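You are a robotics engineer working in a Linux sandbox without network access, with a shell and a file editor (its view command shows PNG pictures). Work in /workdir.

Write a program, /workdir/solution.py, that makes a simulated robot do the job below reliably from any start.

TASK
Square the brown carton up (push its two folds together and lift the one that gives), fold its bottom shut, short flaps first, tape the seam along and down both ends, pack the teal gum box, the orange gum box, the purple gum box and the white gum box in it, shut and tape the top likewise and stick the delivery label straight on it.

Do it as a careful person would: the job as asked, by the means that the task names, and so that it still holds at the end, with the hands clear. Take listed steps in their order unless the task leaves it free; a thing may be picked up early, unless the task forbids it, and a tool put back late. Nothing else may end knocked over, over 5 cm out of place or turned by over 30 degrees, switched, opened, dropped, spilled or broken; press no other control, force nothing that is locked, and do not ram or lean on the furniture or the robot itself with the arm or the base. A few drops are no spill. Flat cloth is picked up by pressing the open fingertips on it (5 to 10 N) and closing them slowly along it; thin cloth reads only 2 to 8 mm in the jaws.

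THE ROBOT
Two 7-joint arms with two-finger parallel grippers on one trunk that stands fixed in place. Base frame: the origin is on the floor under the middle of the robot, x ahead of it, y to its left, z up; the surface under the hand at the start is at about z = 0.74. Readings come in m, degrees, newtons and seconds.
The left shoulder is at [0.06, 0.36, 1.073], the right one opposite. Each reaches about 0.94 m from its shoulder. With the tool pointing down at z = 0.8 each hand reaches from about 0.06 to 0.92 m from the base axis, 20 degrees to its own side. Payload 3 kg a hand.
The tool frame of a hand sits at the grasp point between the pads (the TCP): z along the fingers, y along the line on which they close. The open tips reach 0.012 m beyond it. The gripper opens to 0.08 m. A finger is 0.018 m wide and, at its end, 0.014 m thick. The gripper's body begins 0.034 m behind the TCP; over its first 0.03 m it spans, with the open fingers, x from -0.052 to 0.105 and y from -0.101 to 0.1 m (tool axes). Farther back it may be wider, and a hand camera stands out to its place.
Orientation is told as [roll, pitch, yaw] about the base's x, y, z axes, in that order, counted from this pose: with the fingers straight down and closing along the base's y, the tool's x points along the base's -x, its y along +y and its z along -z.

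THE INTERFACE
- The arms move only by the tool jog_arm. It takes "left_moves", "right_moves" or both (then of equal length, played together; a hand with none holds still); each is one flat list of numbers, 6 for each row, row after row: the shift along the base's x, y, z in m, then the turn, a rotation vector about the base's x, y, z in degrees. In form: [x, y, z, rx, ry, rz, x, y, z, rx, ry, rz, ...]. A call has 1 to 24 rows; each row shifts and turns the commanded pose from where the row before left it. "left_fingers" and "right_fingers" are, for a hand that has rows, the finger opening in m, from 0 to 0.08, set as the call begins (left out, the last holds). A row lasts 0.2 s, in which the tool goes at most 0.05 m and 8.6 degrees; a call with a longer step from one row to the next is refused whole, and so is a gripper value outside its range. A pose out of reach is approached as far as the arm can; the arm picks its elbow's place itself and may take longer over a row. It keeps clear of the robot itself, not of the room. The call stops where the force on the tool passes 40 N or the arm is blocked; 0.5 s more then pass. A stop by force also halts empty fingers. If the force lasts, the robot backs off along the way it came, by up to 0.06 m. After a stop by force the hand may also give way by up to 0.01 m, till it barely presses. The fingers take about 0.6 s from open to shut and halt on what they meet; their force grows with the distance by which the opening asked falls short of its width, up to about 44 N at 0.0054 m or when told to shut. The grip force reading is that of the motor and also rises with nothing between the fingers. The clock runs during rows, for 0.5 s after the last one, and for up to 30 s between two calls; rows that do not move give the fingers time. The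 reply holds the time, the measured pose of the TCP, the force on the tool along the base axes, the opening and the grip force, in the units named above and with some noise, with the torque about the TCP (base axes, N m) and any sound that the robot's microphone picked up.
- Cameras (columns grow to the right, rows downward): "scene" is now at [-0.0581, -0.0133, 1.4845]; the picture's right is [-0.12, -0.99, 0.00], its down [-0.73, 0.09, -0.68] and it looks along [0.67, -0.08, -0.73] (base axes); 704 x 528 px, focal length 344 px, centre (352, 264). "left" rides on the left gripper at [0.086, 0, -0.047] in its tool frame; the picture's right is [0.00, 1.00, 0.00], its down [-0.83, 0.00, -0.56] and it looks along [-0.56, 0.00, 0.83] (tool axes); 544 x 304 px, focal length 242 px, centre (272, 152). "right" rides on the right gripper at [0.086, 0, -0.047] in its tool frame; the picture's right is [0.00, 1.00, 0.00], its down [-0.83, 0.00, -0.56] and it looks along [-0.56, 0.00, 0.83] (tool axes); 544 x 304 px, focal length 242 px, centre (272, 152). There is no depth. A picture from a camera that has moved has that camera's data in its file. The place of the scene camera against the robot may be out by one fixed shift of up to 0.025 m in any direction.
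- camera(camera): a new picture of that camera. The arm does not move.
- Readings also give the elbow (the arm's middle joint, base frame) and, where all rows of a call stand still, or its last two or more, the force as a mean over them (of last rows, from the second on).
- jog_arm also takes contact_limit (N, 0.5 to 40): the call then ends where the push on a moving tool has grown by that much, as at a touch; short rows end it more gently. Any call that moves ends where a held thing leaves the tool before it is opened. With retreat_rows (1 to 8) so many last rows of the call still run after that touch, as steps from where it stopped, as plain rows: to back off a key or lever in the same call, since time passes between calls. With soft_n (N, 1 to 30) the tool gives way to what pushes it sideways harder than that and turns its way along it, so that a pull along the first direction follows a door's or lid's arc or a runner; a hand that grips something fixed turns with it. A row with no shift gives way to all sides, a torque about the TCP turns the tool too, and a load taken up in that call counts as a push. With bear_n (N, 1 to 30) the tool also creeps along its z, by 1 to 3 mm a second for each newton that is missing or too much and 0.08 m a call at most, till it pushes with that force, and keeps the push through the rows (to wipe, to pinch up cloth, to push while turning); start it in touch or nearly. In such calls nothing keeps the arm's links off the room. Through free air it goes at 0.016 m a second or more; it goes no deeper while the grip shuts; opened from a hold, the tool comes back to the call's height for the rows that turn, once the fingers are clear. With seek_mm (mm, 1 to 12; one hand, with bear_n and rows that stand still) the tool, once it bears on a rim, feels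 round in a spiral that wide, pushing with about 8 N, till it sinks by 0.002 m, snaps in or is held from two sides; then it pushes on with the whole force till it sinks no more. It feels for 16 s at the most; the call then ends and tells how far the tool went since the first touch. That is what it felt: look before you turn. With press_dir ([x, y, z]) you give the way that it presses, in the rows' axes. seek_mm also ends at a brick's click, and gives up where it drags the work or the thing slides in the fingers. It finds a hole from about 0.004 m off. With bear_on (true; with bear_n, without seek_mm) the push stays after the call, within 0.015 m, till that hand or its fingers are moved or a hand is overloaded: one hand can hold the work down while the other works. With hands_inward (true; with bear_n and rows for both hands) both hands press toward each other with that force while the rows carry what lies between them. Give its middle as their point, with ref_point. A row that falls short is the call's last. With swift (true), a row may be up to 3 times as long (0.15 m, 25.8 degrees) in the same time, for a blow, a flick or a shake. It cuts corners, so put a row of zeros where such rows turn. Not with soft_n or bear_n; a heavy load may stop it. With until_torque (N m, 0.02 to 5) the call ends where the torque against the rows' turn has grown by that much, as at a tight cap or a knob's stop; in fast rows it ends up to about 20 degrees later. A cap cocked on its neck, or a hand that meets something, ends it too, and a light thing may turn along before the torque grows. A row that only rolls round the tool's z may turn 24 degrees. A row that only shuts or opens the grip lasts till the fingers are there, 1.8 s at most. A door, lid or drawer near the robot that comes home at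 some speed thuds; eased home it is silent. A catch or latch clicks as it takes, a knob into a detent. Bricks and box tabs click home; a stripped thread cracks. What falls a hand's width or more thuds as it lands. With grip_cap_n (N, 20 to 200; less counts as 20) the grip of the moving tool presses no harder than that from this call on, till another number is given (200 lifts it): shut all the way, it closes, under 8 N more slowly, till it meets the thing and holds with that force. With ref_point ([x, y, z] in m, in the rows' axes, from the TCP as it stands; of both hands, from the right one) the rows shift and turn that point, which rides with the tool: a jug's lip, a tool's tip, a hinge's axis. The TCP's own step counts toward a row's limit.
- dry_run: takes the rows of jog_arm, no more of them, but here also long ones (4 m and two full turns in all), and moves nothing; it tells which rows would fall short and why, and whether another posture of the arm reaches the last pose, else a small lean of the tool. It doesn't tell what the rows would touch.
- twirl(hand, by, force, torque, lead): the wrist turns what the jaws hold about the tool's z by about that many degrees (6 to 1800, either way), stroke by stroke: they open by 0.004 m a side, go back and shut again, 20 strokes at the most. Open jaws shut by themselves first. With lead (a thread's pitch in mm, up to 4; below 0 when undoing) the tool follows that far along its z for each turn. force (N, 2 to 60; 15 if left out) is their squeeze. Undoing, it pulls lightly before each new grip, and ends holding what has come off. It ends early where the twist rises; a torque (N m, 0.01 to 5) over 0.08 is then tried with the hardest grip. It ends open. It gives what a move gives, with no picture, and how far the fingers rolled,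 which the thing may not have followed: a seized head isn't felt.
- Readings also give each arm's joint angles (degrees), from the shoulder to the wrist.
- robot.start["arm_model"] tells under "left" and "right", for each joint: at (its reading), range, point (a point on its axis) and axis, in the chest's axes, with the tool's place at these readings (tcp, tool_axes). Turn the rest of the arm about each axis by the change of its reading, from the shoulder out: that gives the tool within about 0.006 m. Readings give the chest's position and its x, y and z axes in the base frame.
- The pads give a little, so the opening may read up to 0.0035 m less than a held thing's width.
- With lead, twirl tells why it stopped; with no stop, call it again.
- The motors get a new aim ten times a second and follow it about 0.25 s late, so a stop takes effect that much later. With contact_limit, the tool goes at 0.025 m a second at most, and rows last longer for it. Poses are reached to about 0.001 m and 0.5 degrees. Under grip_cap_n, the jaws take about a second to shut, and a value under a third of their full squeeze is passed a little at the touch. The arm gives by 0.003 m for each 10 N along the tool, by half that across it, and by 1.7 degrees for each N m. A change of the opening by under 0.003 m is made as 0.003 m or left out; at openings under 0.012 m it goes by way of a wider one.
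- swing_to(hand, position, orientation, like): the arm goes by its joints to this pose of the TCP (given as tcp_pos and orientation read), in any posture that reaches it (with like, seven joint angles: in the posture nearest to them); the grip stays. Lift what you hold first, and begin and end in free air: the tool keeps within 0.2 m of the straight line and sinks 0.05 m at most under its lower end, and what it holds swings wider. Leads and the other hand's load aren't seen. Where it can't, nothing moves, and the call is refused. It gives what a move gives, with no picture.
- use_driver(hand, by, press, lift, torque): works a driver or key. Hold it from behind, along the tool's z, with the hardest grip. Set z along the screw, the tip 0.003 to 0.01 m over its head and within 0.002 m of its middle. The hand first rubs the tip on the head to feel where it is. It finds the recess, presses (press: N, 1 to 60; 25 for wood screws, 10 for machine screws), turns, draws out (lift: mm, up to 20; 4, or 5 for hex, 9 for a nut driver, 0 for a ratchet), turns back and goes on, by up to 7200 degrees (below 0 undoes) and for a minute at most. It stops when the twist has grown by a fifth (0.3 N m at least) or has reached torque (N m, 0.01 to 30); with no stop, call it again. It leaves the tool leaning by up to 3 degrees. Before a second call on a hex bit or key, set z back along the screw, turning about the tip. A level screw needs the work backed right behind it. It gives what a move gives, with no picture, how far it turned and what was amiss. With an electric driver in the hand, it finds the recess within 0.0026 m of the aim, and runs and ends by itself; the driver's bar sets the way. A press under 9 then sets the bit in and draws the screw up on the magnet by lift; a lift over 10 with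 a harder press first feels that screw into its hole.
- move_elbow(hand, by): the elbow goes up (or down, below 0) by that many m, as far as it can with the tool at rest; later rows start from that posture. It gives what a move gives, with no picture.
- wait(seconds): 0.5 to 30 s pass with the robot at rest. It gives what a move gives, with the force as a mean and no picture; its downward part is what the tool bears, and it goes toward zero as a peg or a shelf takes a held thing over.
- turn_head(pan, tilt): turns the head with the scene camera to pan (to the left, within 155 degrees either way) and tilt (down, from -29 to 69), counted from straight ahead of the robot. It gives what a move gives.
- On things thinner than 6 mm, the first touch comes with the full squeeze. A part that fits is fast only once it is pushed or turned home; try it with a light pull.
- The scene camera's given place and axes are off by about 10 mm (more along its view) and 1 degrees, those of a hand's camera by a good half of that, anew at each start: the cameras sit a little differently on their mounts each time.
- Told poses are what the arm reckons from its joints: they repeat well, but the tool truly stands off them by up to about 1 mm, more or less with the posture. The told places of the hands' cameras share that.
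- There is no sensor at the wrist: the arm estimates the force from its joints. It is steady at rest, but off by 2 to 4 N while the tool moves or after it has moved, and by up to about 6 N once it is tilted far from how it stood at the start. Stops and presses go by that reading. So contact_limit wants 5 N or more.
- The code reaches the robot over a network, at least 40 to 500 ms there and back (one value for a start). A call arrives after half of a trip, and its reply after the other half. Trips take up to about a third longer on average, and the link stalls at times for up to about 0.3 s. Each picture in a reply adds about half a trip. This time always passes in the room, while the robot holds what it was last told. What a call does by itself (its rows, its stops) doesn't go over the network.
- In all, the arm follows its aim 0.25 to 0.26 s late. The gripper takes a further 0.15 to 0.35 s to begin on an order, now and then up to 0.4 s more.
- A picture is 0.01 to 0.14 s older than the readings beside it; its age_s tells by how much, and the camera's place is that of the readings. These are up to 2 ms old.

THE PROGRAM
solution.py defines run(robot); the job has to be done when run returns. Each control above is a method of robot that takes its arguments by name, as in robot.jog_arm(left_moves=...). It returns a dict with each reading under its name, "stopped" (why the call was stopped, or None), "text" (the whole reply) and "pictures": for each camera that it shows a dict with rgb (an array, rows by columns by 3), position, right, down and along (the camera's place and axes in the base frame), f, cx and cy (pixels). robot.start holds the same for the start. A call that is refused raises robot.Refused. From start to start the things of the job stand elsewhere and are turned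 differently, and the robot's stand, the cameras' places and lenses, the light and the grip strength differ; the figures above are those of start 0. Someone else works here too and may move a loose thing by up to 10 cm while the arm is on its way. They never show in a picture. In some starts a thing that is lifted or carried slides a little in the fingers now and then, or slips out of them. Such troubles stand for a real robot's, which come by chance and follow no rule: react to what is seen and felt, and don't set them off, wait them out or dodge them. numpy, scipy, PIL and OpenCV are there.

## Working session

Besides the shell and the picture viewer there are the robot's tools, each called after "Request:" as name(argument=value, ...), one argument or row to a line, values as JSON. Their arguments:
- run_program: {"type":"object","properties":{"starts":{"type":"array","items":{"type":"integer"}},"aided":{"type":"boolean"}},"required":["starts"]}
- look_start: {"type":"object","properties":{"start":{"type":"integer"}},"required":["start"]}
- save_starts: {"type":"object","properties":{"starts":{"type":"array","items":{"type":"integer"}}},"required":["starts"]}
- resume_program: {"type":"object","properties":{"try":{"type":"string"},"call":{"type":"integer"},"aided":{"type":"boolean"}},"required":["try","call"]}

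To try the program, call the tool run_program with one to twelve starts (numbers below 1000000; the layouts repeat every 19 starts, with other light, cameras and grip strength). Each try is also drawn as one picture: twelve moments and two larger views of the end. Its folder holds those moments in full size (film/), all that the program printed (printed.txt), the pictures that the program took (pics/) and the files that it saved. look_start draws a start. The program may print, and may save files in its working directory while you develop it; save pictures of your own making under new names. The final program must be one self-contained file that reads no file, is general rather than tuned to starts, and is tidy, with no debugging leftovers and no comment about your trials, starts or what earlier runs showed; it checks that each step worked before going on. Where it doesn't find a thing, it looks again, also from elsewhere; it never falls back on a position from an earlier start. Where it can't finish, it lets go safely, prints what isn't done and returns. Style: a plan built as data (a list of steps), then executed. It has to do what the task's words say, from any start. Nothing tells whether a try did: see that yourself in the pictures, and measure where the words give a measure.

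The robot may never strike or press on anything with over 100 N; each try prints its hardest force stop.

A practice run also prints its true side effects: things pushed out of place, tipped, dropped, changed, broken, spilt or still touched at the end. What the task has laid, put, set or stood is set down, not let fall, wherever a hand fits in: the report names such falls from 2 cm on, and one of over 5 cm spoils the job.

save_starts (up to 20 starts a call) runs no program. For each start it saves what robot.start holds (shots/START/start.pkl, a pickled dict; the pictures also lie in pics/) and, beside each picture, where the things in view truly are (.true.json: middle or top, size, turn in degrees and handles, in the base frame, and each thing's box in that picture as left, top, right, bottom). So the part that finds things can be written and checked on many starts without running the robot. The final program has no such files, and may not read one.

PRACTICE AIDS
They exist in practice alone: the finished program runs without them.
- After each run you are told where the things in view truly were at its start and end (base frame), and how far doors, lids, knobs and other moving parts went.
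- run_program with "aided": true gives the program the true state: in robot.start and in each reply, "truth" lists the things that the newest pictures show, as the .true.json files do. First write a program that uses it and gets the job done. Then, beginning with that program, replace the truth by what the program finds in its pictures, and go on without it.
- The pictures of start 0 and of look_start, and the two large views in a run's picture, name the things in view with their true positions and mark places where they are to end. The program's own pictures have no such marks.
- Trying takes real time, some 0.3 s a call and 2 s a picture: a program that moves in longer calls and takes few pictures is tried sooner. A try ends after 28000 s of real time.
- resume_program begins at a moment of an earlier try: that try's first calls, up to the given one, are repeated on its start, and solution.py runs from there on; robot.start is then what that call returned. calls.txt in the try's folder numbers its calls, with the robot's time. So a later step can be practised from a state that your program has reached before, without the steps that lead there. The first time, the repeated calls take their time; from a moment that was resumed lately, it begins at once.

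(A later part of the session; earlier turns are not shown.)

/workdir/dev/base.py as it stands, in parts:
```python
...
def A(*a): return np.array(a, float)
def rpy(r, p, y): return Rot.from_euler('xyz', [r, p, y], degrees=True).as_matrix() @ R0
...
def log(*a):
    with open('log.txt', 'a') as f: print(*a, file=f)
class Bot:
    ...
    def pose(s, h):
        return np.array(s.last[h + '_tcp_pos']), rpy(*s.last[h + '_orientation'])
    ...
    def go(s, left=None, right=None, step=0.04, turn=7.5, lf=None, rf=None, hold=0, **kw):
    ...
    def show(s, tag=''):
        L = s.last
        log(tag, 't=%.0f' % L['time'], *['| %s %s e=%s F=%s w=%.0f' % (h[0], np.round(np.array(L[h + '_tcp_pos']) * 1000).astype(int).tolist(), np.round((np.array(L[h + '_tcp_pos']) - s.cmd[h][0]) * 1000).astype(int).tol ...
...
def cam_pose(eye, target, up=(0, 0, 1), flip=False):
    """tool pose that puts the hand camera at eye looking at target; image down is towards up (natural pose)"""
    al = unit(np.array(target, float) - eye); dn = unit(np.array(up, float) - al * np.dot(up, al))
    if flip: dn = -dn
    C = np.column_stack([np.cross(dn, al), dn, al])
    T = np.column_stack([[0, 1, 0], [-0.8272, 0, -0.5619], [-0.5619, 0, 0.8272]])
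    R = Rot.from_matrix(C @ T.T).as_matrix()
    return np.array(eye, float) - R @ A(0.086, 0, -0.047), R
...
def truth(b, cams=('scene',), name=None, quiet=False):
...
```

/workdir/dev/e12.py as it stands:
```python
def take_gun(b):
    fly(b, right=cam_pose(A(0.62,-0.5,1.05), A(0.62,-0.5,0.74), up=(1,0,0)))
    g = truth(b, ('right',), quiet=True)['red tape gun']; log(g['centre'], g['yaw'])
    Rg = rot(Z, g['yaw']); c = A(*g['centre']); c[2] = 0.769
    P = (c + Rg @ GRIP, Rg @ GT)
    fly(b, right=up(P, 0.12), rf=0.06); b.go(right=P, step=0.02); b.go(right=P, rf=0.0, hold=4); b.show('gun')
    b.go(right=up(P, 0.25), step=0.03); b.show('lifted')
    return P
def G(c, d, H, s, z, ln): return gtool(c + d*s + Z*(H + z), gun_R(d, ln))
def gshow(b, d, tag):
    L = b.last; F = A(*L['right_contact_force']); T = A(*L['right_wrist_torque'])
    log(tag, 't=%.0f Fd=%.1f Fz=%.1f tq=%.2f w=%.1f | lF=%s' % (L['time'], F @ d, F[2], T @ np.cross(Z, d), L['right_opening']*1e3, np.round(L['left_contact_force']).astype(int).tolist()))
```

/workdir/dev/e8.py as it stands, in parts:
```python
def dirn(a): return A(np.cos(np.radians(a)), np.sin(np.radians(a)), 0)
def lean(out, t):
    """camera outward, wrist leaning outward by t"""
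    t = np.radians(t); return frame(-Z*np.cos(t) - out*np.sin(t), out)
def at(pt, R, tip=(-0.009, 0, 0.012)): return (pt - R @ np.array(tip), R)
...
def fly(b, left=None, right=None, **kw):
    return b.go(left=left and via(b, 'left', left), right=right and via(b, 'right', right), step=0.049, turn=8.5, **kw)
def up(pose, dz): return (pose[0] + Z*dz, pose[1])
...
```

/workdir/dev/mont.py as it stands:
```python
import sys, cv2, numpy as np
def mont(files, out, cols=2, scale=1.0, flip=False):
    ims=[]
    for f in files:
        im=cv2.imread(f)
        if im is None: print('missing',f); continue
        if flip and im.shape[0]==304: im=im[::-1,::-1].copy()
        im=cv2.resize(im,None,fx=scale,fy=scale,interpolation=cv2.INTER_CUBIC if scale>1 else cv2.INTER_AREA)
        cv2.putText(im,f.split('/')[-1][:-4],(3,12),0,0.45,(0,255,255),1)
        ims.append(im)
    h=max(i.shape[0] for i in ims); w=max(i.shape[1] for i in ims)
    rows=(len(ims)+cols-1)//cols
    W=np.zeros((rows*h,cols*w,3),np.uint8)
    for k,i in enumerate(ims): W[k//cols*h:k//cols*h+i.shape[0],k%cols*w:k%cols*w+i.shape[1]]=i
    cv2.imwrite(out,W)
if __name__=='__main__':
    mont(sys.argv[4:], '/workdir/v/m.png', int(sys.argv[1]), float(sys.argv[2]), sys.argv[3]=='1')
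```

View /workdir/v/m.png

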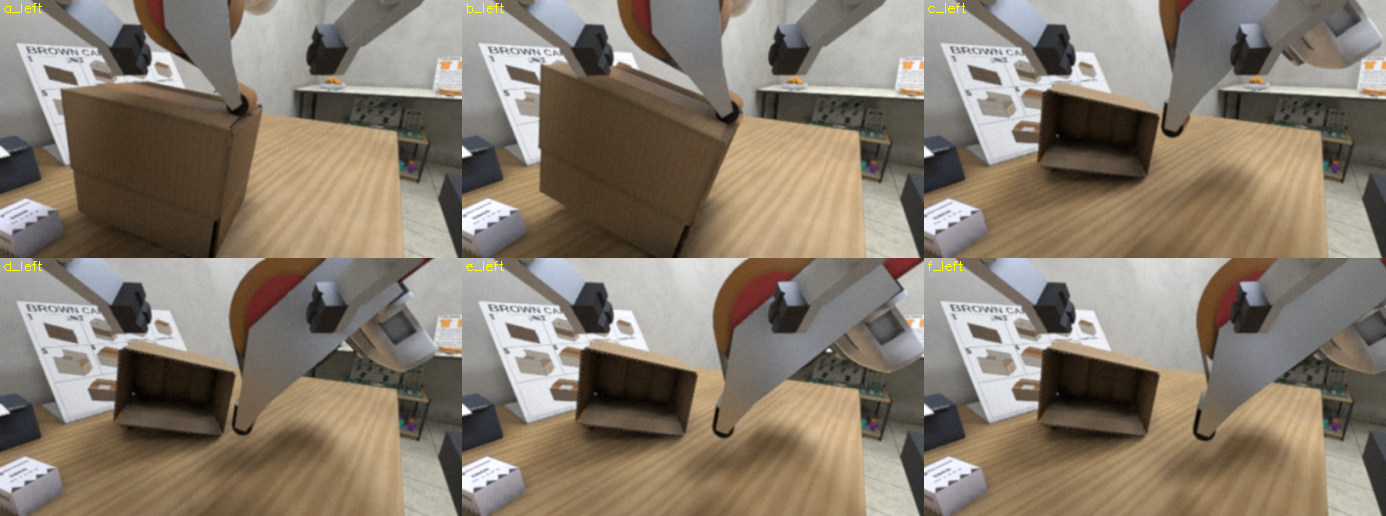

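```bash
cd /workdir/dev
cat > r17.py <<'EOF'
WORK = A(0.522, -0.083, 0.74); U = dirn(20)
def run(robot):
    b = Bot(robot); c = WORK; d = -U; H = 0.1615; w = np.cross(Z, U)
    g = lambda *a: G(c, d, H, *a)
    def st(tag, L, pic=None, step=0.006):
        b.go(right=[g(*a) for a in L], step=step, turn=4, hold=3); gshow(b, d, tag)
        if pic: truth(b, ('left', 'scene'), pic)
    st('0', [(0.04, 0.007, 12)])
    hp = lambda z: at(c + U*0.065 + w*0.048 + Z*(H + z), lean(w, 30))
    fly(b, left=hp(0.05), lf=0.03); b.go(left=hp(0.01)); b.go(left=hp(-0.005), step=0.005, hold=2); b.show('held')
    st('a', [(0.05, 0.007, 10), (0.07, 0.007, 5)])
    st('b', [(0.099, 0.008, 5)], 'a')
    st('c', [(0.108, 0.006, 5), (0.114, 0.0, 8)], 'b', 0.004)
    st('d', [(0.114, -0.004, l) for l in range(12, 53, 4)], 'c')
    st('e', [(0.110, -0.012, 52)], None, 0.004)
    st('f', [(0.108, -0.03, 52)])
    st('g', [(0.108, -0.052, 52)], 'd')
    b.go(left=hp(0.05)); fly(b, left=cam_pose(c + w*0.16 - U*0.19 + Z*0.15, c - U*0.10 + Z*0.12), lf=0.08); st('g', [(0.108, -0.052, 52)], 'e')
    st('h', [(0.13, -0.052, 52)], 'f')
    st('i', [(0.15, -0.052, 52)], 'g')
EOF
cat base.py e8.py e9.py e12.py r17.py > ../solution.py
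```

```text
(no output)
```

Request:
resume_program(
  try="025_start12",
  call=111,
  aided=true,
)

```text
start 12: the program ran to its end; ended at 225 s after 31 calls; force stops 0; side effects: tape gun is still touched; picture: runs/028_start12/film.png
truly, at the start (base frame, m): brown carton middle [0.502, -0.188, 0.742], turned -103.0 degrees; teal gum box middle [0.551, 0.181, 0.758], turned -148.0 degrees; brown carton inside top [0.462, -0.178, 0.806], turned -103.0 degrees; orange gum box middle [0.712, -0.143, 0.758], turned 179.0 degrees; purple gum box middle [0.425, 0.114, 0.758], turned -144.0 degrees; white gum box middle [0.624, 0.057, 0.758], turned -74.0 degrees; delivery label middle [0.799, 0.067, 0.815], turned -87.0 degrees; brown carton front top flap middle [0.58, -0.206, 0.742], turned to 0.0 degrees (shut 90.0, open 0.0); brown carton left top flap middle [0.584, -0.174, 0.748], turned to 0.0 degrees (shut 90.0, open 0.0); brown carton back top flap middle [0.552, -0.328, 0.75], turned to 0.0 degrees (shut 90.0, open 0.0); brown carton left wall middle [0.51, -0.156, 0.748], turned to 2.0 degrees (shut 90.0, open 0.0); brown carton back wall middle [0.474, -0.309, 0.75], turned to 178.0 degrees (shut 90.0, open 0.0); brown carton left bottom flap middle [0.436, -0.139, 0.748], turned to 0.0 degrees (shut 90.0, open 0.0); brown carton front bottom flap middle [0.425, -0.17, 0.742], turned to 0.0 degrees (shut 90.0, open 0.0); brown carton back bottom flap middle [0.396, -0.291, 0.75], turned to 0.0 degrees (shut 90.0, open 0.0); white lead middle [0.591, 0.28, 0.743]
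truly, at the end (base frame, m): brown carton middle [0.501, -0.025, 0.851], turned -160.0 degrees; teal gum box middle [0.551, 0.181, 0.758], turned -148.0 degrees; brown carton inside top [0.523, -0.085, 0.894], turned -160.0 degrees; orange gum box middle [0.712, -0.143, 0.758], turned 179.0 degrees; white gum box middle [0.624, 0.057, 0.758], turned -74.0 degrees; delivery label middle [0.799, 0.067, 0.815], turned -87.0 degrees; red tape gun middle [0.301, -0.163, 0.971], turned 19.0 degrees; brown carton right bottom flap middle [0.46, -0.11, 0.895], turned to 90.5 degrees (shut 90.0, open 0.0); brown carton right wall middle [0.429, -0.119, 0.851], turned to 86.9 degrees (shut 90.0, open 0.0); brown carton front bottom flap middle [0.512, -0.055, 0.899], turned to 90.2 degrees (shut 90.0, open 0.0); brown carton right top flap middle [0.429, -0.119, 0.775], turned to 0.0 degrees (shut 90.0, open 0.0); brown carton back bottom flap middle [0.528, -0.118, 0.9], turned to 90.2 degrees (shut 90.0, open 0.0); brown carton front top flap middle [0.501, -0.024, 0.771], turned to -0.5 degrees (shut 90.0, open 0.0); brown carton back wall middle [0.539, -0.148, 0.851], turned to 93.1 degrees (shut 90.0, open 0.0)
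truly, parts that move: brown carton front top flap turns from 90 (shut) to 0 (open) degrees: 0 at the start, -1.1 to 0.6 on the way, -0.5 at the end; brown carton left top flap turns from 90 (shut) to 0 (open) degrees: 0 at the start, 0 to 0 on the way, -0 at the end; brown carton back top flap turns from 90 (shut) to 0 (open) degrees: 0 at the start, 0 to 0 on the way, 0 at the end; brown carton left wall turns from 90 (shut) to 0 (open) degrees: 2 at the start, 2 to 86.9 on the way, 86.9 at the end; brown carton back wall turns from 90 (shut) to 0 (open) degrees: 178 at the start, 93.1 to 178 on the way, 93.1 at the end; brown carton left bottom flap turns from 90 (shut) to 0 (open) degrees: 0 at the start, 0 to 90.7 on the way, 90.7 at the end; brown carton front bottom flap turns from 90 (shut) to 0 (open) degrees: 0 at the start, 0 to 90.4 on the way, 90.2 at the end; brown carton back bottom flap turns from 90 (shut) to 0 (open) degrees: 0 at the start, 0 to 90.4 on the way, 90.2 at the end
```

```bash
cd /workdir; dev/L; python3 dev/mont.py 3 0.85 1 runs/028_start12/{e,f,g}_left.png; tail -1 runs/028_start12/calls.txt
```

```text
028_start12 14:07:36
0 t=187 Fd=-1.9 Fz=18.1 tq=0.60 w=22.9 | lF=[-1,0,1]
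held t=192 | l [563,-3,915] e=[1,-1,12] F=[-6,0,26] w=30 | r [477,-100,1099] e=[0,0,2] F=[4,0,17] w=23
a t=194 Fd=-4.5 Fz=14.6 tq=-0.09 w=22.0 | lF=[-6,0,26]
b t=196 Fd=-4.1 Fz=3.2 tq=0.26 w=22.0 | lF=[-6,-1,27]
   T a C[0.501,-0.024,0.851] yaw -160.0 bbf=90.4 fbf=90.4
c t=199 Fd=-2.6 Fz=-1.3 tq=0.09 w=22.0 | lF=[-5,-1,26]
   T b C[0.501,-0.025,0.851] yaw -160.0 bbf=90.4 fbf=90.4
d t=208 Fd=-1.9 Fz=-1.2 tq=-0.22 w=22.0 | lF=[-4,-1,26]
   T c C[0.501,-0.025,0.851] yaw -160.0 bbf=90.3 fbf=90.3 ftf=-1.0
e t=210 Fd=-0.9 Fz=0.2 tq=-0.15 w=22.0 | lF=[-4,-1,26]
f t=212 Fd=-2.4 Fz=-0.6 tq=-0.16 w=22.0 | lF=[-4,-1,26]
g t=214 Fd=-3.1 Fz=0.0 tq=-0.18 w=22.0 | lF=[-4,-1,26]
   T d C[0.501,-0.025,0.851] yaw -160.0 bbf=90.2 fbf=90.2 ftf=-1.1
g t=220 Fd=-2.0 Fz=-1.7 tq=-0.12 w=22.0 | lF=[0,0,-1]
   T e C[0.501,-0.025,0.851] yaw -160.0 bbf=90.2 fbf=90.2
h t=222 Fd=-2.9 Fz=-2.5 tq=-0.03 w=22.0 | lF=[0,0,-1]
   T f C[0.501,-0.025,0.851] yaw -160.0 bbf=90.2 fbf=90.2
i t=224 Fd=-2.8 Fz=-2.4 tq=-0.22 w=22.0 | lF=[0,1,-1]
   T g C[0.501,-0.025,0.851] yaw -160.0 bbf=90.2 fbf=90.2
142 224.7 s camera
```

View /workdir/v/m.png

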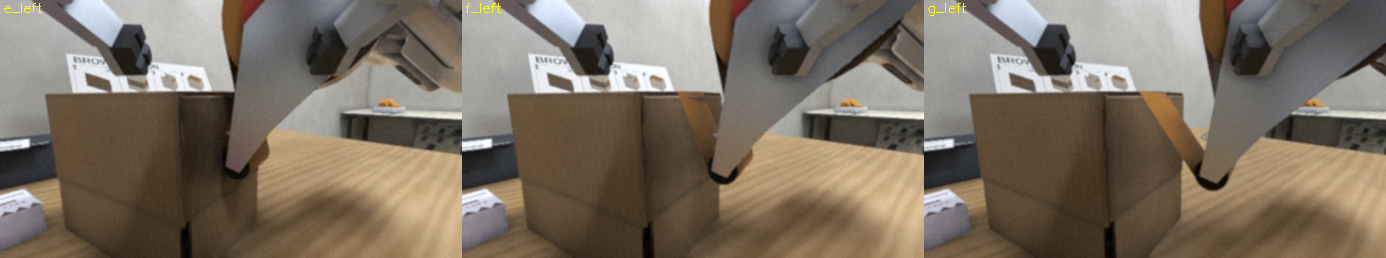

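```bash
cd /workdir/dev; grep -n " 20[6-9]\." ../runs/028_start12/calls.txt; cat > r18.py <<'EOF'
WORK = A(0.522, -0.083, 0.74); U = dirn(20)
def run(robot):
    b = Bot(robot); c = WORK; d = -U; H = 0.1615; w = np.cross(Z, U)
    g = lambda *a: G(c, d, H, *a)
    def st(tag, L, pic=None, step=0.006):
        b.go(right=[g(*a) for a in L], step=step, turn=4, hold=3); gshow(b, d, tag)
        if pic: truth(b, ('left', 'scene'), pic)
    for s in (0.111, 0.107, 0.104, 0.101): st('s %.3f' % s, [(s, -0.008, 52)])
    st('f', [(0.101, -0.03, 52)])
    st('g', [(0.101, -0.055, 52)])
    for l in (46, 42, 38, 34, 30):
        st('l %d' % l, [(0.101 + max(0, 42 - l)*0.0002, -0.055, l)])
    st('h', [(0.12, -0.055, 30)])
    b.go(left=up(b.cmd['left'], 0.06)); fly(b, left=cam_pose(c + w*0.16 - U*0.19 + Z*0.15, c - U*0.10 + Z*0.12), lf=0.08)
    st('h', [(0.13, -0.052, 40)], 'a')
    st('i', [(0.16, -0.052, 52)], 'b')
    fly(b, left=cam_pose(c + w*0.14 + U*0.0 + Z*0.36, c + Z*0.16, up=w)); truth(b, ('left',), 'c')
    fly(b, left=cam_pose(c + w*0.10 + U*0.19 + Z*0.27, c + U*0.1 + Z*0.14, up=w)); truth(b, ('left',), 'd')
EOF
cat base.py e8.py e9.py e12.py r18.py > ../solution.py
```

```text
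124:124 207.9 s jog_arm
125:125 208.0 s camera
126:126 208.2 s camera
```

Request:
resume_program(
  try="028_start12",
  call=124,
  aided=true,
)

```text
start 12: the program ran to its end; ended at 257 s after 25 calls; force stops 0; side effects: tape gun is still touched; picture: runs/029_start12/film.png
truly, at the start (base frame, m): brown carton middle [0.502, -0.188, 0.742], turned -103.0 degrees; teal gum box middle [0.551, 0.181, 0.758], turned -148.0 degrees; brown carton inside top [0.462, -0.178, 0.806], turned -103.0 degrees; orange gum box middle [0.712, -0.143, 0.758], turned 179.0 degrees; purple gum box middle [0.425, 0.114, 0.758], turned -144.0 degrees; white gum box middle [0.624, 0.057, 0.758], turned -74.0 degrees; delivery label middle [0.799, 0.067, 0.815], turned -87.0 degrees; brown carton front top flap middle [0.58, -0.206, 0.742], turned to 0.0 degrees (shut 90.0, open 0.0); brown carton left top flap middle [0.584, -0.174, 0.748], turned to 0.0 degrees (shut 90.0, open 0.0); brown carton back top flap middle [0.552, -0.328, 0.75], turned to 0.0 degrees (shut 90.0, open 0.0); brown carton left wall middle [0.51, -0.156, 0.748], turned to 2.0 degrees (shut 90.0, open 0.0); brown carton back wall middle [0.474, -0.309, 0.75], turned to 178.0 degrees (shut 90.0, open 0.0); brown carton left bottom flap middle [0.436, -0.139, 0.748], turned to 0.0 degrees (shut 90.0, open 0.0); brown carton front bottom flap middle [0.425, -0.17, 0.742], turned to 0.0 degrees (shut 90.0, open 0.0); brown carton back bottom flap middle [0.396, -0.291, 0.75], turned to 0.0 degrees (shut 90.0, open 0.0); white lead middle [0.591, 0.28, 0.743]
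truly, at the end (base frame, m): brown carton middle [0.505, -0.032, 0.851], turned -155.0 degrees; teal gum box middle [0.551, 0.181, 0.758], turned -148.0 degrees; brown carton inside top [0.533, -0.09, 0.894], turned -155.0 degrees; orange gum box middle [0.712, -0.143, 0.758], turned 179.0 degrees; purple gum box middle [0.425, 0.114, 0.758], turned -144.0 degrees; white gum box middle [0.624, 0.057, 0.758], turned -74.0 degrees; delivery label middle [0.799, 0.067, 0.815], turned -87.0 degrees; red tape gun middle [0.294, -0.167, 0.976], turned 19.0 degrees; brown carton left bottom flap middle [0.588, -0.062, 0.895], turned to 90.7 degrees (shut 90.0, open 0.0); brown carton left wall middle [0.617, -0.05, 0.851], turned to 86.9 degrees (shut 90.0, open 0.0); brown carton front bottom flap middle [0.519, -0.061, 0.9], turned to 90.2 degrees (shut 90.0, open 0.0); brown carton left top flap middle [0.617, -0.05, 0.775], turned to -0.0 degrees (shut 90.0, open 0.0); brown carton back bottom flap middle [0.54, -0.122, 0.9], turned to 90.1 degrees (shut 90.0, open 0.0); brown carton front top flap middle [0.505, -0.032, 0.771], turned to -0.5 degrees (shut 90.0, open 0.0); brown carton back wall middle [0.554, -0.151, 0.851], turned to 93.1 degrees (shut 90.0, open 0.0); brown carton right bottom flap middle [0.472, -0.12, 0.896], turned to 90.4 degrees (shut 90.0, open 0.0)
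truly, parts that move: brown carton front top flap turns from 90 (shut) to 0 (open) degrees: 0 at the start, -1.1 to 0.6 on the way, -0.5 at the end; brown carton left top flap turns from 90 (shut) to 0 (open) degrees: 0 at the start, 0 to 0 on the way, -0 at the end; brown carton back top flap turns from 90 (shut) to 0 (open) degrees: 0 at the start, 0 to 0 on the way, 0 at the end; brown carton left wall turns from 90 (shut) to 0 (open) degrees: 2 at the start, 2 to 86.9 on the way, 86.9 at the end; brown carton back wall turns from 90 (shut) to 0 (open) degrees: 178 at the start, 93.1 to 178 on the way, 93.1 at the end; brown carton left bottom flap turns from 90 (shut) to 0 (open) degrees: 0 at the start, 0 to 90.7 on the way, 90.7 at the end; brown carton front bottom flap turns from 90 (shut) to 0 (open) degrees: 0 at the start, 0 to 90.4 on the way, 90.2 at the end; brown carton back bottom flap turns from 90 (shut) to 0 (open) degrees: 0 at the start, 0 to 90.4 on the way, 90.1 at the end
```

```bash
cd /workdir; dev/L; python3 dev/mont.py 2 1 1 runs/029_start12/{a,b,c,d}_left.png; tail -1 runs/029_start12/calls.txt
```

```text
029_start12 14:10:47
s 0.111 t=209 Fd=-0.2 Fz=-1.1 tq=-0.14 w=22.0 | lF=[-4,-1,26]
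s 0.107 t=211 Fd=1.6 Fz=-1.1 tq=-0.33 w=22.0 | lF=[-4,-1,24]
s 0.104 t=212 Fd=3.8 Fz=-0.7 tq=-0.58 w=22.0 | lF=[-2,0,25]
s 0.101 t=214 Fd=5.6 Fz=0.2 tq=-0.76 w=22.0 | lF=[-2,0,25]
f t=216 Fd=2.5 Fz=0.3 tq=-0.72 w=22.0 | lF=[-2,0,24]
g t=218 Fd=2.5 Fz=0.2 tq=-0.75 w=22.0 | lF=[-2,0,24]
l 46 t=220 Fd=0.1 Fz=-3.4 tq=-0.51 w=22.0 | lF=[-1,0,23]
l 42 t=222 Fd=2.7 Fz=-1.8 tq=-0.42 w=22.0 | lF=[-1,0,22]
l 38 t=223 Fd=4.2 Fz=-2.0 tq=-0.67 w=22.0 | lF=[0,1,22]
l 34 t=225 Fd=5.2 Fz=-1.1 tq=-0.60 w=22.0 | lF=[0,1,22]
l 30 t=227 Fd=9.4 Fz=3.7 tq=-0.66 w=22.0 | lF=[-1,0,21]
h t=229 Fd=-3.7 Fz=-1.8 tq=-0.03 w=22.0 | lF=[-2,0,21]
h t=237 Fd=-2.9 Fz=-1.6 tq=-0.12 w=22.0 | lF=[0,1,0]
   T a C[0.505,-0.032,0.851] yaw -155.0 bbf=90.1 fbf=90.2
i t=241 Fd=-2.5 Fz=-0.4 tq=-0.23 w=22.0 | lF=[-2,0,0]
   T b C[0.505,-0.032,0.851] yaw -155.0 bbf=90.1 fbf=90.2
   T c C[0.505,-0.032,0.851] yaw -155.0 bbf=90.1 fbf=90.2
   T d C[0.505,-0.032,0.851] yaw -155.0 bbf=90.1 fbf=90.2
149 256.4 s camera
```

View /workdir/v/m.png

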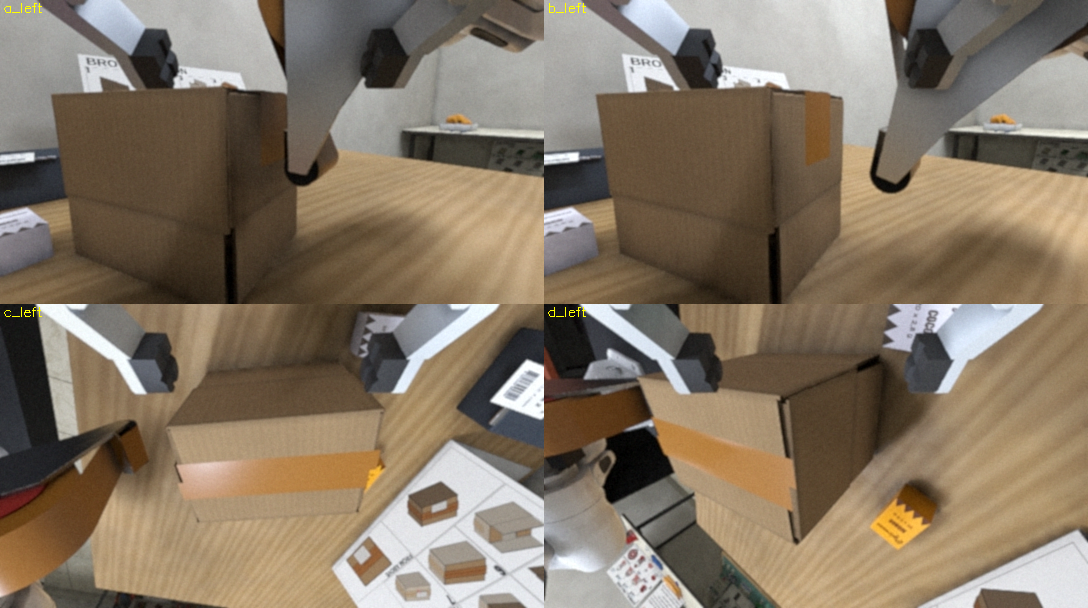

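```bash
cd /workdir/dev
grep -n " 15[0-3]\." ../runs/024_start12/calls.txt; cat > r19.py <<'EOF'
WORK = A(0.522, -0.083, 0.74); U = dirn(20)
def run(robot):
    b = Bot(robot); c = WORK; d = -U; H = 0.1615; w = np.cross(Z, U)
    g = lambda *a: G(c, d, H, *a)
    def st(tag, L, pic=None, step=0.006):
        b.go(right=[g(*a) for a in L], step=step, turn=4, hold=3); gshow(b, d, tag)
        if pic: truth(b, ('left', 'scene'), pic)
    l = -4
    for s in (-0.12, -0.113, -0.110, -0.107, -0.104, -0.101): st('s %.3f' % s, [(s, -0.05, l)])
    st('up', [(-0.101, -0.025, l)]); st('up', [(-0.102, -0.003, l)])
    st('corner', [(-0.102, 0.006, l)], None, 0.004); st('corner', [(-0.097, 0.009, l), (-0.088, 0.008, l)], None, 0.004)
    st('top', [(-0.05, 0.007, 0)])
    b.go(left=up(b.cmd['left'], 0.08)); b.go(left=(b.cmd['left'][0] + A(-0.03, 0.15, 0.02), None))
    st('top', [(0.03, 0.007, 5)], None, 0.01)
    fly(b, left=cam_pose(c + w*0.13 + U*0.19 + Z*0.24, c + U*0.1 + Z*0.14, up=Z)); truth(b, ('left',), 'd')
EOF
cat base.py e8.py e9.py e12.py r19.py > ../solution.py
```

```text
82:82 151.6 s jog_arm
83:83 151.7 s camera
84:84 151.9 s camera
```

Request:
resume_program(
  try="024_start12",
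  call=82,
  aided=true,
)

```text
start 12: the program ran to its end; ended at 182 s after 16 calls; force stops 0; side effects: tape gun is still touched; picture: runs/030_start12/film.png
truly, at the start (base frame, m): brown carton middle [0.502, -0.188, 0.742], turned -103.0 degrees; teal gum box middle [0.551, 0.181, 0.758], turned -148.0 degrees; brown carton inside top [0.462, -0.178, 0.806], turned -103.0 degrees; orange gum box middle [0.712, -0.143, 0.758], turned 179.0 degrees; purple gum box middle [0.425, 0.114, 0.758], turned -144.0 degrees; white gum box middle [0.624, 0.057, 0.758], turned -74.0 degrees; delivery label middle [0.799, 0.067, 0.815], turned -87.0 degrees; brown carton front top flap middle [0.58, -0.206, 0.742], turned to 0.0 degrees (shut 90.0, open 0.0); brown carton left top flap middle [0.584, -0.174, 0.748], turned to 0.0 degrees (shut 90.0, open 0.0); brown carton back top flap middle [0.552, -0.328, 0.75], turned to 0.0 degrees (shut 90.0, open 0.0); brown carton left wall middle [0.51, -0.156, 0.748], turned to 2.0 degrees (shut 90.0, open 0.0); brown carton back wall middle [0.474, -0.309, 0.75], turned to 178.0 degrees (shut 90.0, open 0.0); brown carton left bottom flap middle [0.436, -0.139, 0.748], turned to 0.0 degrees (shut 90.0, open 0.0); brown carton front bottom flap middle [0.425, -0.17, 0.742], turned to 0.0 degrees (shut 90.0, open 0.0); brown carton back bottom flap middle [0.396, -0.291, 0.75], turned to 0.0 degrees (shut 90.0, open 0.0); white lead middle [0.591, 0.28, 0.743]
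truly, at the end (base frame, m): brown carton middle [0.359, -0.073, 0.851], turned -152.0 degrees; teal gum box middle [0.551, 0.181, 0.758], turned -148.0 degrees; brown carton inside top [0.39, -0.13, 0.894], turned -152.0 degrees; orange gum box middle [0.712, -0.143, 0.758], turned 179.0 degrees; purple gum box middle [0.425, 0.114, 0.758], turned -144.0 degrees; white gum box middle [0.624, 0.057, 0.758], turned -74.0 degrees; red tape gun middle [0.528, -0.08, 1.047], turned 16.0 degrees; brown carton left bottom flap middle [0.443, -0.099, 0.895], turned to 90.7 degrees (shut 90.0, open 0.0); brown carton left wall middle [0.472, -0.086, 0.851], turned to 87.0 degrees (shut 90.0, open 0.0); brown carton back bottom flap middle [0.399, -0.161, 0.899], turned to 90.4 degrees (shut 90.0, open 0.0); brown carton front bottom flap middle [0.374, -0.101, 0.899], turned to 90.4 degrees (shut 90.0, open 0.0); brown carton left top flap middle [0.472, -0.086, 0.775], turned to -0.0 degrees (shut 90.0, open 0.0); brown carton right bottom flap middle [0.33, -0.163, 0.896], turned to 90.4 degrees (shut 90.0, open 0.0); brown carton back wall middle [0.414, -0.19, 0.851], turned to 93.0 degrees (shut 90.0, open 0.0); label feeder middle [0.842, 0.069, 0.777], turned -87.0 degrees; white plug middle [0.709, 0.232, 0.746], turned -90.0 degrees
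truly, parts that move: brown carton front top flap turns from 90 (shut) to 0 (open) degrees: 0 at the start, 0 to 0.4 on the way, 0.4 at the end; brown carton left top flap turns from 90 (shut) to 0 (open) degrees: 0 at the start, 0 to 0 on the way, -0 at the end; brown carton back top flap turns from 90 (shut) to 0 (open) degrees: 0 at the start, 0 to 1.4 on the way, 0.7 at the end; brown carton left wall turns from 90 (shut) to 0 (open) degrees: 2 at the start, 2 to 87 on the way, 87 at the end; brown carton back wall turns from 90 (shut) to 0 (open) degrees: 178 at the start, 93 to 178 on the way, 93 at the end; brown carton left bottom flap turns from 90 (shut) to 0 (open) degrees: 0 at the start, 0 to 90.7 on the way, 90.7 at the end; brown carton front bottom flap turns from 90 (shut) to 0 (open) degrees: 0 at the start, 0 to 90.4 on the way, 90.4 at the end; brown carton back bottom flap turns from 90 (shut) to 0 (open) degrees: 0 at the start, 0 to 90.4 on the way, 90.4 at the end
```

```bash
cd /workdir; dev/L; python3 dev/mont.py 1 1 1 runs/030_start12/d_left.png; tail -1 runs/030_start12/calls.txt
```

```text
030_start12 14:13:02
s -0.120 t=154 Fd=-1.2 Fz=-1.4 tq=-0.04 w=22.0 | lF=[-1,1,17]
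s -0.113 t=155 Fd=-1.9 Fz=-1.6 tq=0.06 w=22.0 | lF=[-1,1,17]
s -0.110 t=157 Fd=-2.2 Fz=-2.1 tq=0.09 w=22.0 | lF=[-1,1,17]
s -0.107 t=158 Fd=-4.3 Fz=-1.9 tq=0.51 w=22.0 | lF=[-1,1,17]
s -0.104 t=160 Fd=-6.3 Fz=-2.2 tq=0.86 w=22.0 | lF=[-3,1,18]
s -0.101 t=161 Fd=-7.4 Fz=-2.2 tq=0.83 w=22.0 | lF=[-4,1,18]
up t=163 Fd=-5.8 Fz=-3.6 tq=0.88 w=22.0 | lF=[-5,1,18]
up t=165 Fd=-5.7 Fz=-3.3 tq=0.71 w=22.0 | lF=[-4,1,18]
corner t=167 Fd=-3.2 Fz=-1.7 tq=0.31 w=22.0 | lF=[0,1,17]
corner t=169 Fd=-9.9 Fz=6.2 tq=1.15 w=22.2 | lF=[-1,1,17]
top t=172 Fd=-9.5 Fz=2.3 tq=1.28 w=26.4 | lF=[-1,1,17]
top t=178 Fd=-2.5 Fz=-1.5 tq=0.15 w=22.0 | lF=[0,0,0]
   T d C[0.359,-0.073,0.851] yaw -152.0 bbf=90.4 fbf=90.4
98 182.3 s camera
```

View /workdir/v/m.png

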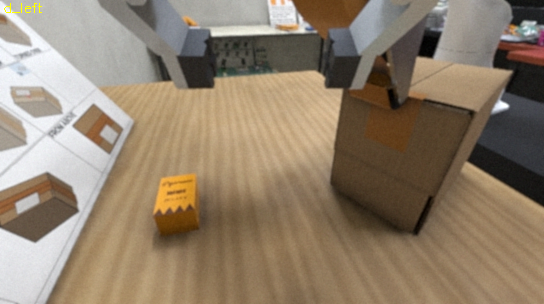

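```bash
cd /workdir/dev
cat > s1.py <<'EOF'
def tipped(pt, R):
    """pose whose lowest fingertip edge lies at pt"""
    return at(pt, R, (-0.009*np.sign(R[2, 0]), 0, 0.012))
def feel(b, hand, pose, x, limit, sense, goal, stiffness, stride=0.004):
    b.go(**{hand: pose(x)}, step=0.01, hold=3); zero = sense()
    while True:
        felt = sense() - zero
        log('   feel %.4f %.2f' % (x, felt))
        if felt > 0.88*goal: return x
        x += np.clip((goal - felt)/stiffness, 0.001, stride)
        if x > limit: raise RuntimeError('nothing felt')
        b.go(**{hand: pose(x)}, step=0.004, hold=2)
def tape(b, c, u, H):
    d = -u; w = np.cross(Z, u); g = lambda *a: G(c, d, H, *a)
    twist = lambda: -A(*b.last['right_wrist_torque']) @ w
    lift = lambda hand: lambda: b.last[hand + '_contact_force'][2]
    def st(tag, L, step=0.006, **k):
        b.go(right=[g(*a) for a in L], step=step, turn=5, hold=2, **k); gshow(b, d, tag)
    near = lambda z: tipped(c + d*0.07 + Z*(H - z), lean(d, 10))
    fly(b, left=near(-0.12), lf=0.046); b.go(left=near(-0.05)); b.go(left=near(-0.045), hold=2); zero = lift('left')()
    b.go(left=near(0.005), step=0.006, hold=2); b.show('held'); truth(b)
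    fly(b, right=g(-0.15, 0.08, -4)); b.go(right=g(-0.135, -0.048, -4))
    s = feel(b, 'right', lambda s: g(s, -0.048, -4), -0.12, -0.09, twist, 0.8, 140); truth(b)
    shift = s + 0.104
    st('up', [(s, -0.003, -4)])
    st('hop', [(s - 0.002, 0.018, -4), (shift - 0.088, 0.018, -4)])
    z = -feel(b, 'right', lambda z: g(shift - 0.088, -z, -4), -0.018, 0.01, lift('right'), 10, 3000, 0.003); truth(b)
    st('top', [(shift - 0.055, z, -4)])
    b.go(left=near(-0.08)); b.go(left=(b.cmd['left'][0] + w*0.17, None))
    st('top', [(shift + 0.03, z, 8)], 0.01); truth(b)
    far = lambda z: tipped(c + u*0.045 + w*0.048 + Z*(H - z), lean(w, 30))
    fly(b, left=far(-0.05), lf=0.06); feel(b, 'left', far, -0.008, 0.02, lift('left'), 18, 2200, 0.008)
    st('top', [(shift + 0.095, z, 5)], 0.008); st('edge', [(shift + 0.106, z, 5), (shift + 0.118, z - 0.006, 8)], 0.004); truth(b)
    st('lean', [(shift + 0.118, z - 0.012, l) for l in range(12, 53, 5)])
    s = -feel(b, 'right', lambda s: g(-s, z - 0.02, 52), -shift - 0.116, -shift - 0.085, lambda: -twist(), 0.62, 85)
    st('down', [(s, z - 0.06, 52)]); truth(b)
    for l in (44, 40, 36, 32):
        st('cut %d' % l, [(s + max(0, 40 - l)*0.00042, z - 0.06, l)]); truth(b)
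    log(b.last['text'][-300:])
    st('off', [(s + 0.025, z - 0.06, 34)]); b.go(left=far(-0.08), right=[g(s + 0.03, 0.06, 30)]); truth(b)
EOF
cat > r20.py <<'EOF'
WORK = A(0.522, -0.084, 0.74); U = dirn(20)
def run(robot):
    b = Bot(robot); c = WORK; w = np.cross(Z, U)
    fly(b, left=(A(0.45, 0.2, 1.1), rpy(0, 0, 0)))
    P = take_gun(b)
    tape(b, c, U, 0.1615)
    fly(b, right=up(P, 0.25)); b.go(right=up(P, 0.02)); b.go(right=P, step=0.005, hold=2); b.show('laid'); b.go(right=P, rf=0.06, hold=3); b.go(right=up(P, 0.2))
    log(truth(b, ('right',), quiet=True).get('red tape gun'))
    fly(b, left=cam_pose(c + w*0.13 + U*0.19 + Z*0.26, c + U*0.08 + Z*0.14, up=Z), lf=0.08); truth(b, ('left', 'scene'), 'd')
    fly(b, left=(A(0.45, 0.2, 1.1), rpy(0, 0, 0)))
EOF
cat base.py e8.py e9.py e12.py s1.py r20.py > ../solution.py
```

```text
(no output)
```

Request:
resume_program(
  try="021_start12",
  call=66,
  aided=true,
)

```text
start 12: the program ran to its end; ended at 234 s after 68 calls; force stops 0; side effects: none; picture: runs/031_start12/film.png
truly, at the start (base frame, m): brown carton middle [0.502, -0.188, 0.742], turned -103.0 degrees; teal gum box middle [0.551, 0.181, 0.758], turned -148.0 degrees; brown carton inside top [0.462, -0.178, 0.806], turned -103.0 degrees; orange gum box middle [0.712, -0.143, 0.758], turned 179.0 degrees; purple gum box middle [0.425, 0.114, 0.758], turned -144.0 degrees; white gum box middle [0.624, 0.057, 0.758], turned -74.0 degrees; delivery label middle [0.799, 0.067, 0.815], turned -87.0 degrees; brown carton front top flap middle [0.58, -0.206, 0.742], turned to 0.0 degrees (shut 90.0, open 0.0); brown carton left top flap middle [0.584, -0.174, 0.748], turned to 0.0 degrees (shut 90.0, open 0.0);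 brown carton back top flap middle [0.552, -0.328, 0.75], turned to 0.0 degrees (shut 90.0, open 0.0); brown carton left wall middle [0.51, -0.156, 0.748], turned to 2.0 degrees (shut 90.0, open 0.0); brown carton back wall middle [0.474, -0.309, 0.75], turned to 178.0 degrees (shut 90.0, open 0.0); brown carton left bottom flap middle [0.436, -0.139, 0.748], turned to 0.0 degrees (shut 90.0, open 0.0); brown carton front bottom flap middle [0.425, -0.17, 0.742], turned to 0.0 degrees (shut 90.0, open 0.0); brown carton back bottom flap middle [0.396, -0.291, 0.75], turned to 0.0 degrees (shut 90.0, open 0.0); white lead middle [0.591, 0.28, 0.743]
truly, at the end (base frame, m): brown carton middle [0.501, -0.023, 0.851], turned -159.0 degrees; teal gum box middle [0.551, 0.181, 0.758], turned -148.0 degrees; brown carton inside top [0.524, -0.083, 0.894], turned -159.0 degrees; orange gum box middle [0.712, -0.143, 0.758], turned 179.0 degrees; purple gum box middle [0.425, 0.114, 0.758], turned -144.0 degrees; white gum box middle [0.624, 0.057, 0.758], turned -74.0 degrees; delivery label middle [0.799, 0.067, 0.815], turned -87.0 degrees; red tape gun middle [0.666, -0.521, 0.769], turned 24.0 degrees; brown carton front bottom flap middle [0.513, -0.053, 0.899], turned to 90.4 degrees (shut 90.0, open 0.0); brown carton left bottom flap middle [0.581, -0.06, 0.895], turned to 90.7 degrees (shut 90.0, open 0.0); brown carton right bottom flap middle [0.461, -0.109, 0.896], turned to 90.4 degrees (shut 90.0, open 0.0); brown carton back bottom flap middle [0.53, -0.116, 0.9], turned to 90.2 degrees (shut 90.0, open 0.0); brown carton left wall middle [0.612, -0.05, 0.851], turned to 86.9 degrees (shut 90.0, open 0.0); white lead middle [0.591, 0.28, 0.743]; brown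 carton front top flap middle [0.501, -0.024, 0.771], turned to 0.7 degrees (shut 90.0, open 0.0); brown carton right wall middle [0.431, -0.119, 0.851], turned to 86.9 degrees (shut 90.0, open 0.0)
truly, parts that move: brown carton front top flap turns from 90 (shut) to 0 (open) degrees: 0 at the start, -0.3 to 0.7 on the way, 0.7 at the end; brown carton left top flap turns from 90 (shut) to 0 (open) degrees: 0 at the start, 0 to 0 on the way, -0 at the end; brown carton back top flap turns from 90 (shut) to 0 (open) degrees: 0 at the start, 0 to 1.4 on the way, 0.7 at the end; brown carton left wall turns from 90 (shut) to 0 (open) degrees: 2 at the start, 2 to 86.9 on the way, 86.9 at the end; brown carton back wall turns from 90 (shut) to 0 (open) degrees: 178 at the start, 93.1 to 178 on the way, 93.1 at the end; brown carton left bottom flap turns from 90 (shut) to 0 (open) degrees: 0 at the start, 0 to 90.7 on the way, 90.7 at the end; brown carton front bottom flap turns from 90 (shut) to 0 (open) degrees: 0 at the start, 0 to 90.4 on the way, 90.4 at the end; brown carton back bottom flap turns from 90 (shut) to 0 (open) degrees: 0 at the start, 0 to 90.4 on the way, 90.2 at the end
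```

```bash
cd /workdir; dev/L | sed -E 's/ (bbf|fbf)=90\.[0-9]//g' | cut -c1-200; python3 dev/mont.py 2 1 1 runs/031_start12/d_{left,scene}.png; tail -1 runs/031_start12/calls.txt
```

```text
031_start12 14:19:51
[0.666,-0.52,0.769] 24.0
gun t=134 | l [450,200,1100] e=[0,0,0] F=[-1,0,1] w=50 | r [632,-554,770] e=[-1,1,1] F=[-2,0,0] w=22
lifted t=137 | l [450,200,1100] e=[0,0,0] F=[0,0,0] w=50 | r [632,-555,1020] e=[-1,0,1] F=[0,-1,-4] w=22
held t=145 | l [463,-107,915] e=[0,-1,5] F=[1,0,11] w=45 | r [631,-556,1020] e=[-1,0,1] F=[-1,-1,-4] w=22
   T  C[0.501,-0.024,0.851] yaw -160.0 bbf=89.5 fbf=89.8
   feel -0.1200 0.00
   feel -0.1160 -0.13
   feel -0.1120 0.04
   feel -0.1080 0.27
   feel -0.1042 0.80
   T  C[0.5,-0.023,0.852] yaw -160.0 cl[0.925,-0.25,0.873] yaw -90.0 tilt 0
up t=160 Fd=-4.8 Fz=-2.6 tq=0.65 w=22.0 | lF=[-3,0,12]
hop t=163 Fd=-2.2 Fz=-1.4 tq=0.03 w=22.0 | lF=[-1,0,11]
   feel -0.0180 0.00
   feel -0.0150 0.50
   feel -0.0120 1.20
   feel -0.0091 7.60
   feel -0.0081 10.10
   T  C[0.5,-0.023,0.851] yaw -160.0 cl[0.925,-0.25,0.873] yaw -90.0 tilt 0
top t=172 Fd=-3.9 Fz=7.2 tq=-0.19 w=22.0 | lF=[-1,0,11]
top t=178 Fd=-5.2 Fz=11.1 tq=0.31 w=22.0 | lF=[0,0,0]
   T  C[0.5,-0.023,0.851] yaw -160.0
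   feel -0.0080 0.00
   feel 0.0000 0.90
   feel 0.0078 16.00
top t=189 Fd=-4.8 Fz=11.1 tq=0.11 w=22.0 | lF=[-3,-2,18]
edge t=192 Fd=-2.1 Fz=-1.5 tq=-0.05 w=22.0 | lF=[-3,-1,18]
   T  C[0.501,-0.024,0.851] yaw -160.0 btf=1.3
lean t=199 Fd=-2.5 Fz=-1.4 tq=-0.06 w=22.0 | lF=[-2,-1,18]
   feel -0.1158 0.00
   feel -0.1118 0.31
   feel -0.1081 0.63
down t=205 Fd=2.3 Fz=0.8 tq=-0.63 w=22.0 | lF=[-2,-1,17]
   T  C[0.501,-0.024,0.851] yaw -159.0
cut 44 t=208 Fd=1.1 Fz=-2.3 tq=-0.57 w=22.0 | lF=[-2,-1,17]
   T  C[0.501,-0.024,0.851] yaw -159.0
cut 40 t=209 Fd=4.3 Fz=-2.0 tq=-0.52 w=22.0 | lF=[-2,-1,17]
   T  C[0.501,-0.024,0.851] yaw -159.0
cut 36 t=211 Fd=3.0 Fz=-2.8 tq=-0.58 w=22.0 | lF=[-2,-1,17]
   T  C[0.501,-0.024,0.851] yaw -159.0
cut 32 t=213 Fd=2.3 Fz=-1.9 tq=-0.48 w=22.0 | lF=[-2,-1,17]
   T  C[0.502,-0.024,0.851] yaw -159.0
oint angles: [31.2,-5.5,-30.2,154.9,72.2,96.8,-2.3]
right_elbow: [0.117,-0.3744,1.3941]
right joints allow a turn about the tool's z of: [120.0,-200.0]
chest position: [-0.0003,-0.0,1.0729]
chest axes: [[1.0,0.0,0.0004],[0.0,1.0,0.0],[-0.0004,0.0,1.0]]
head pan,tilt: [-6.4,49.6]
off t=215 Fd=-4.3 Fz=-1.2 tq=-0.16 w=22.0 | lF=[-3,-1,18]
   T  C[0.501,-0.023,0.851] yaw -159.0
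laid t=224 | l [548,-26,995] e=[0,-1,-1] F=[-1,0,-1] w=60 | r [632,-554,771] e=[0,1,2] F=[0,-1,0] w=22
{'name': 'red tape gun','centre': [0.666,-0.521,0.769],'size': [0.307,0.125,0.058],'yaw': 24.0,'tilt': 0,'foot_top_z': [0.74,0.798],'handles': [[0.588,-0.575,0.769]]}
   T d C[0.501,-0.023,0.851] yaw -159.0
134 234.4 s jog_arm
```

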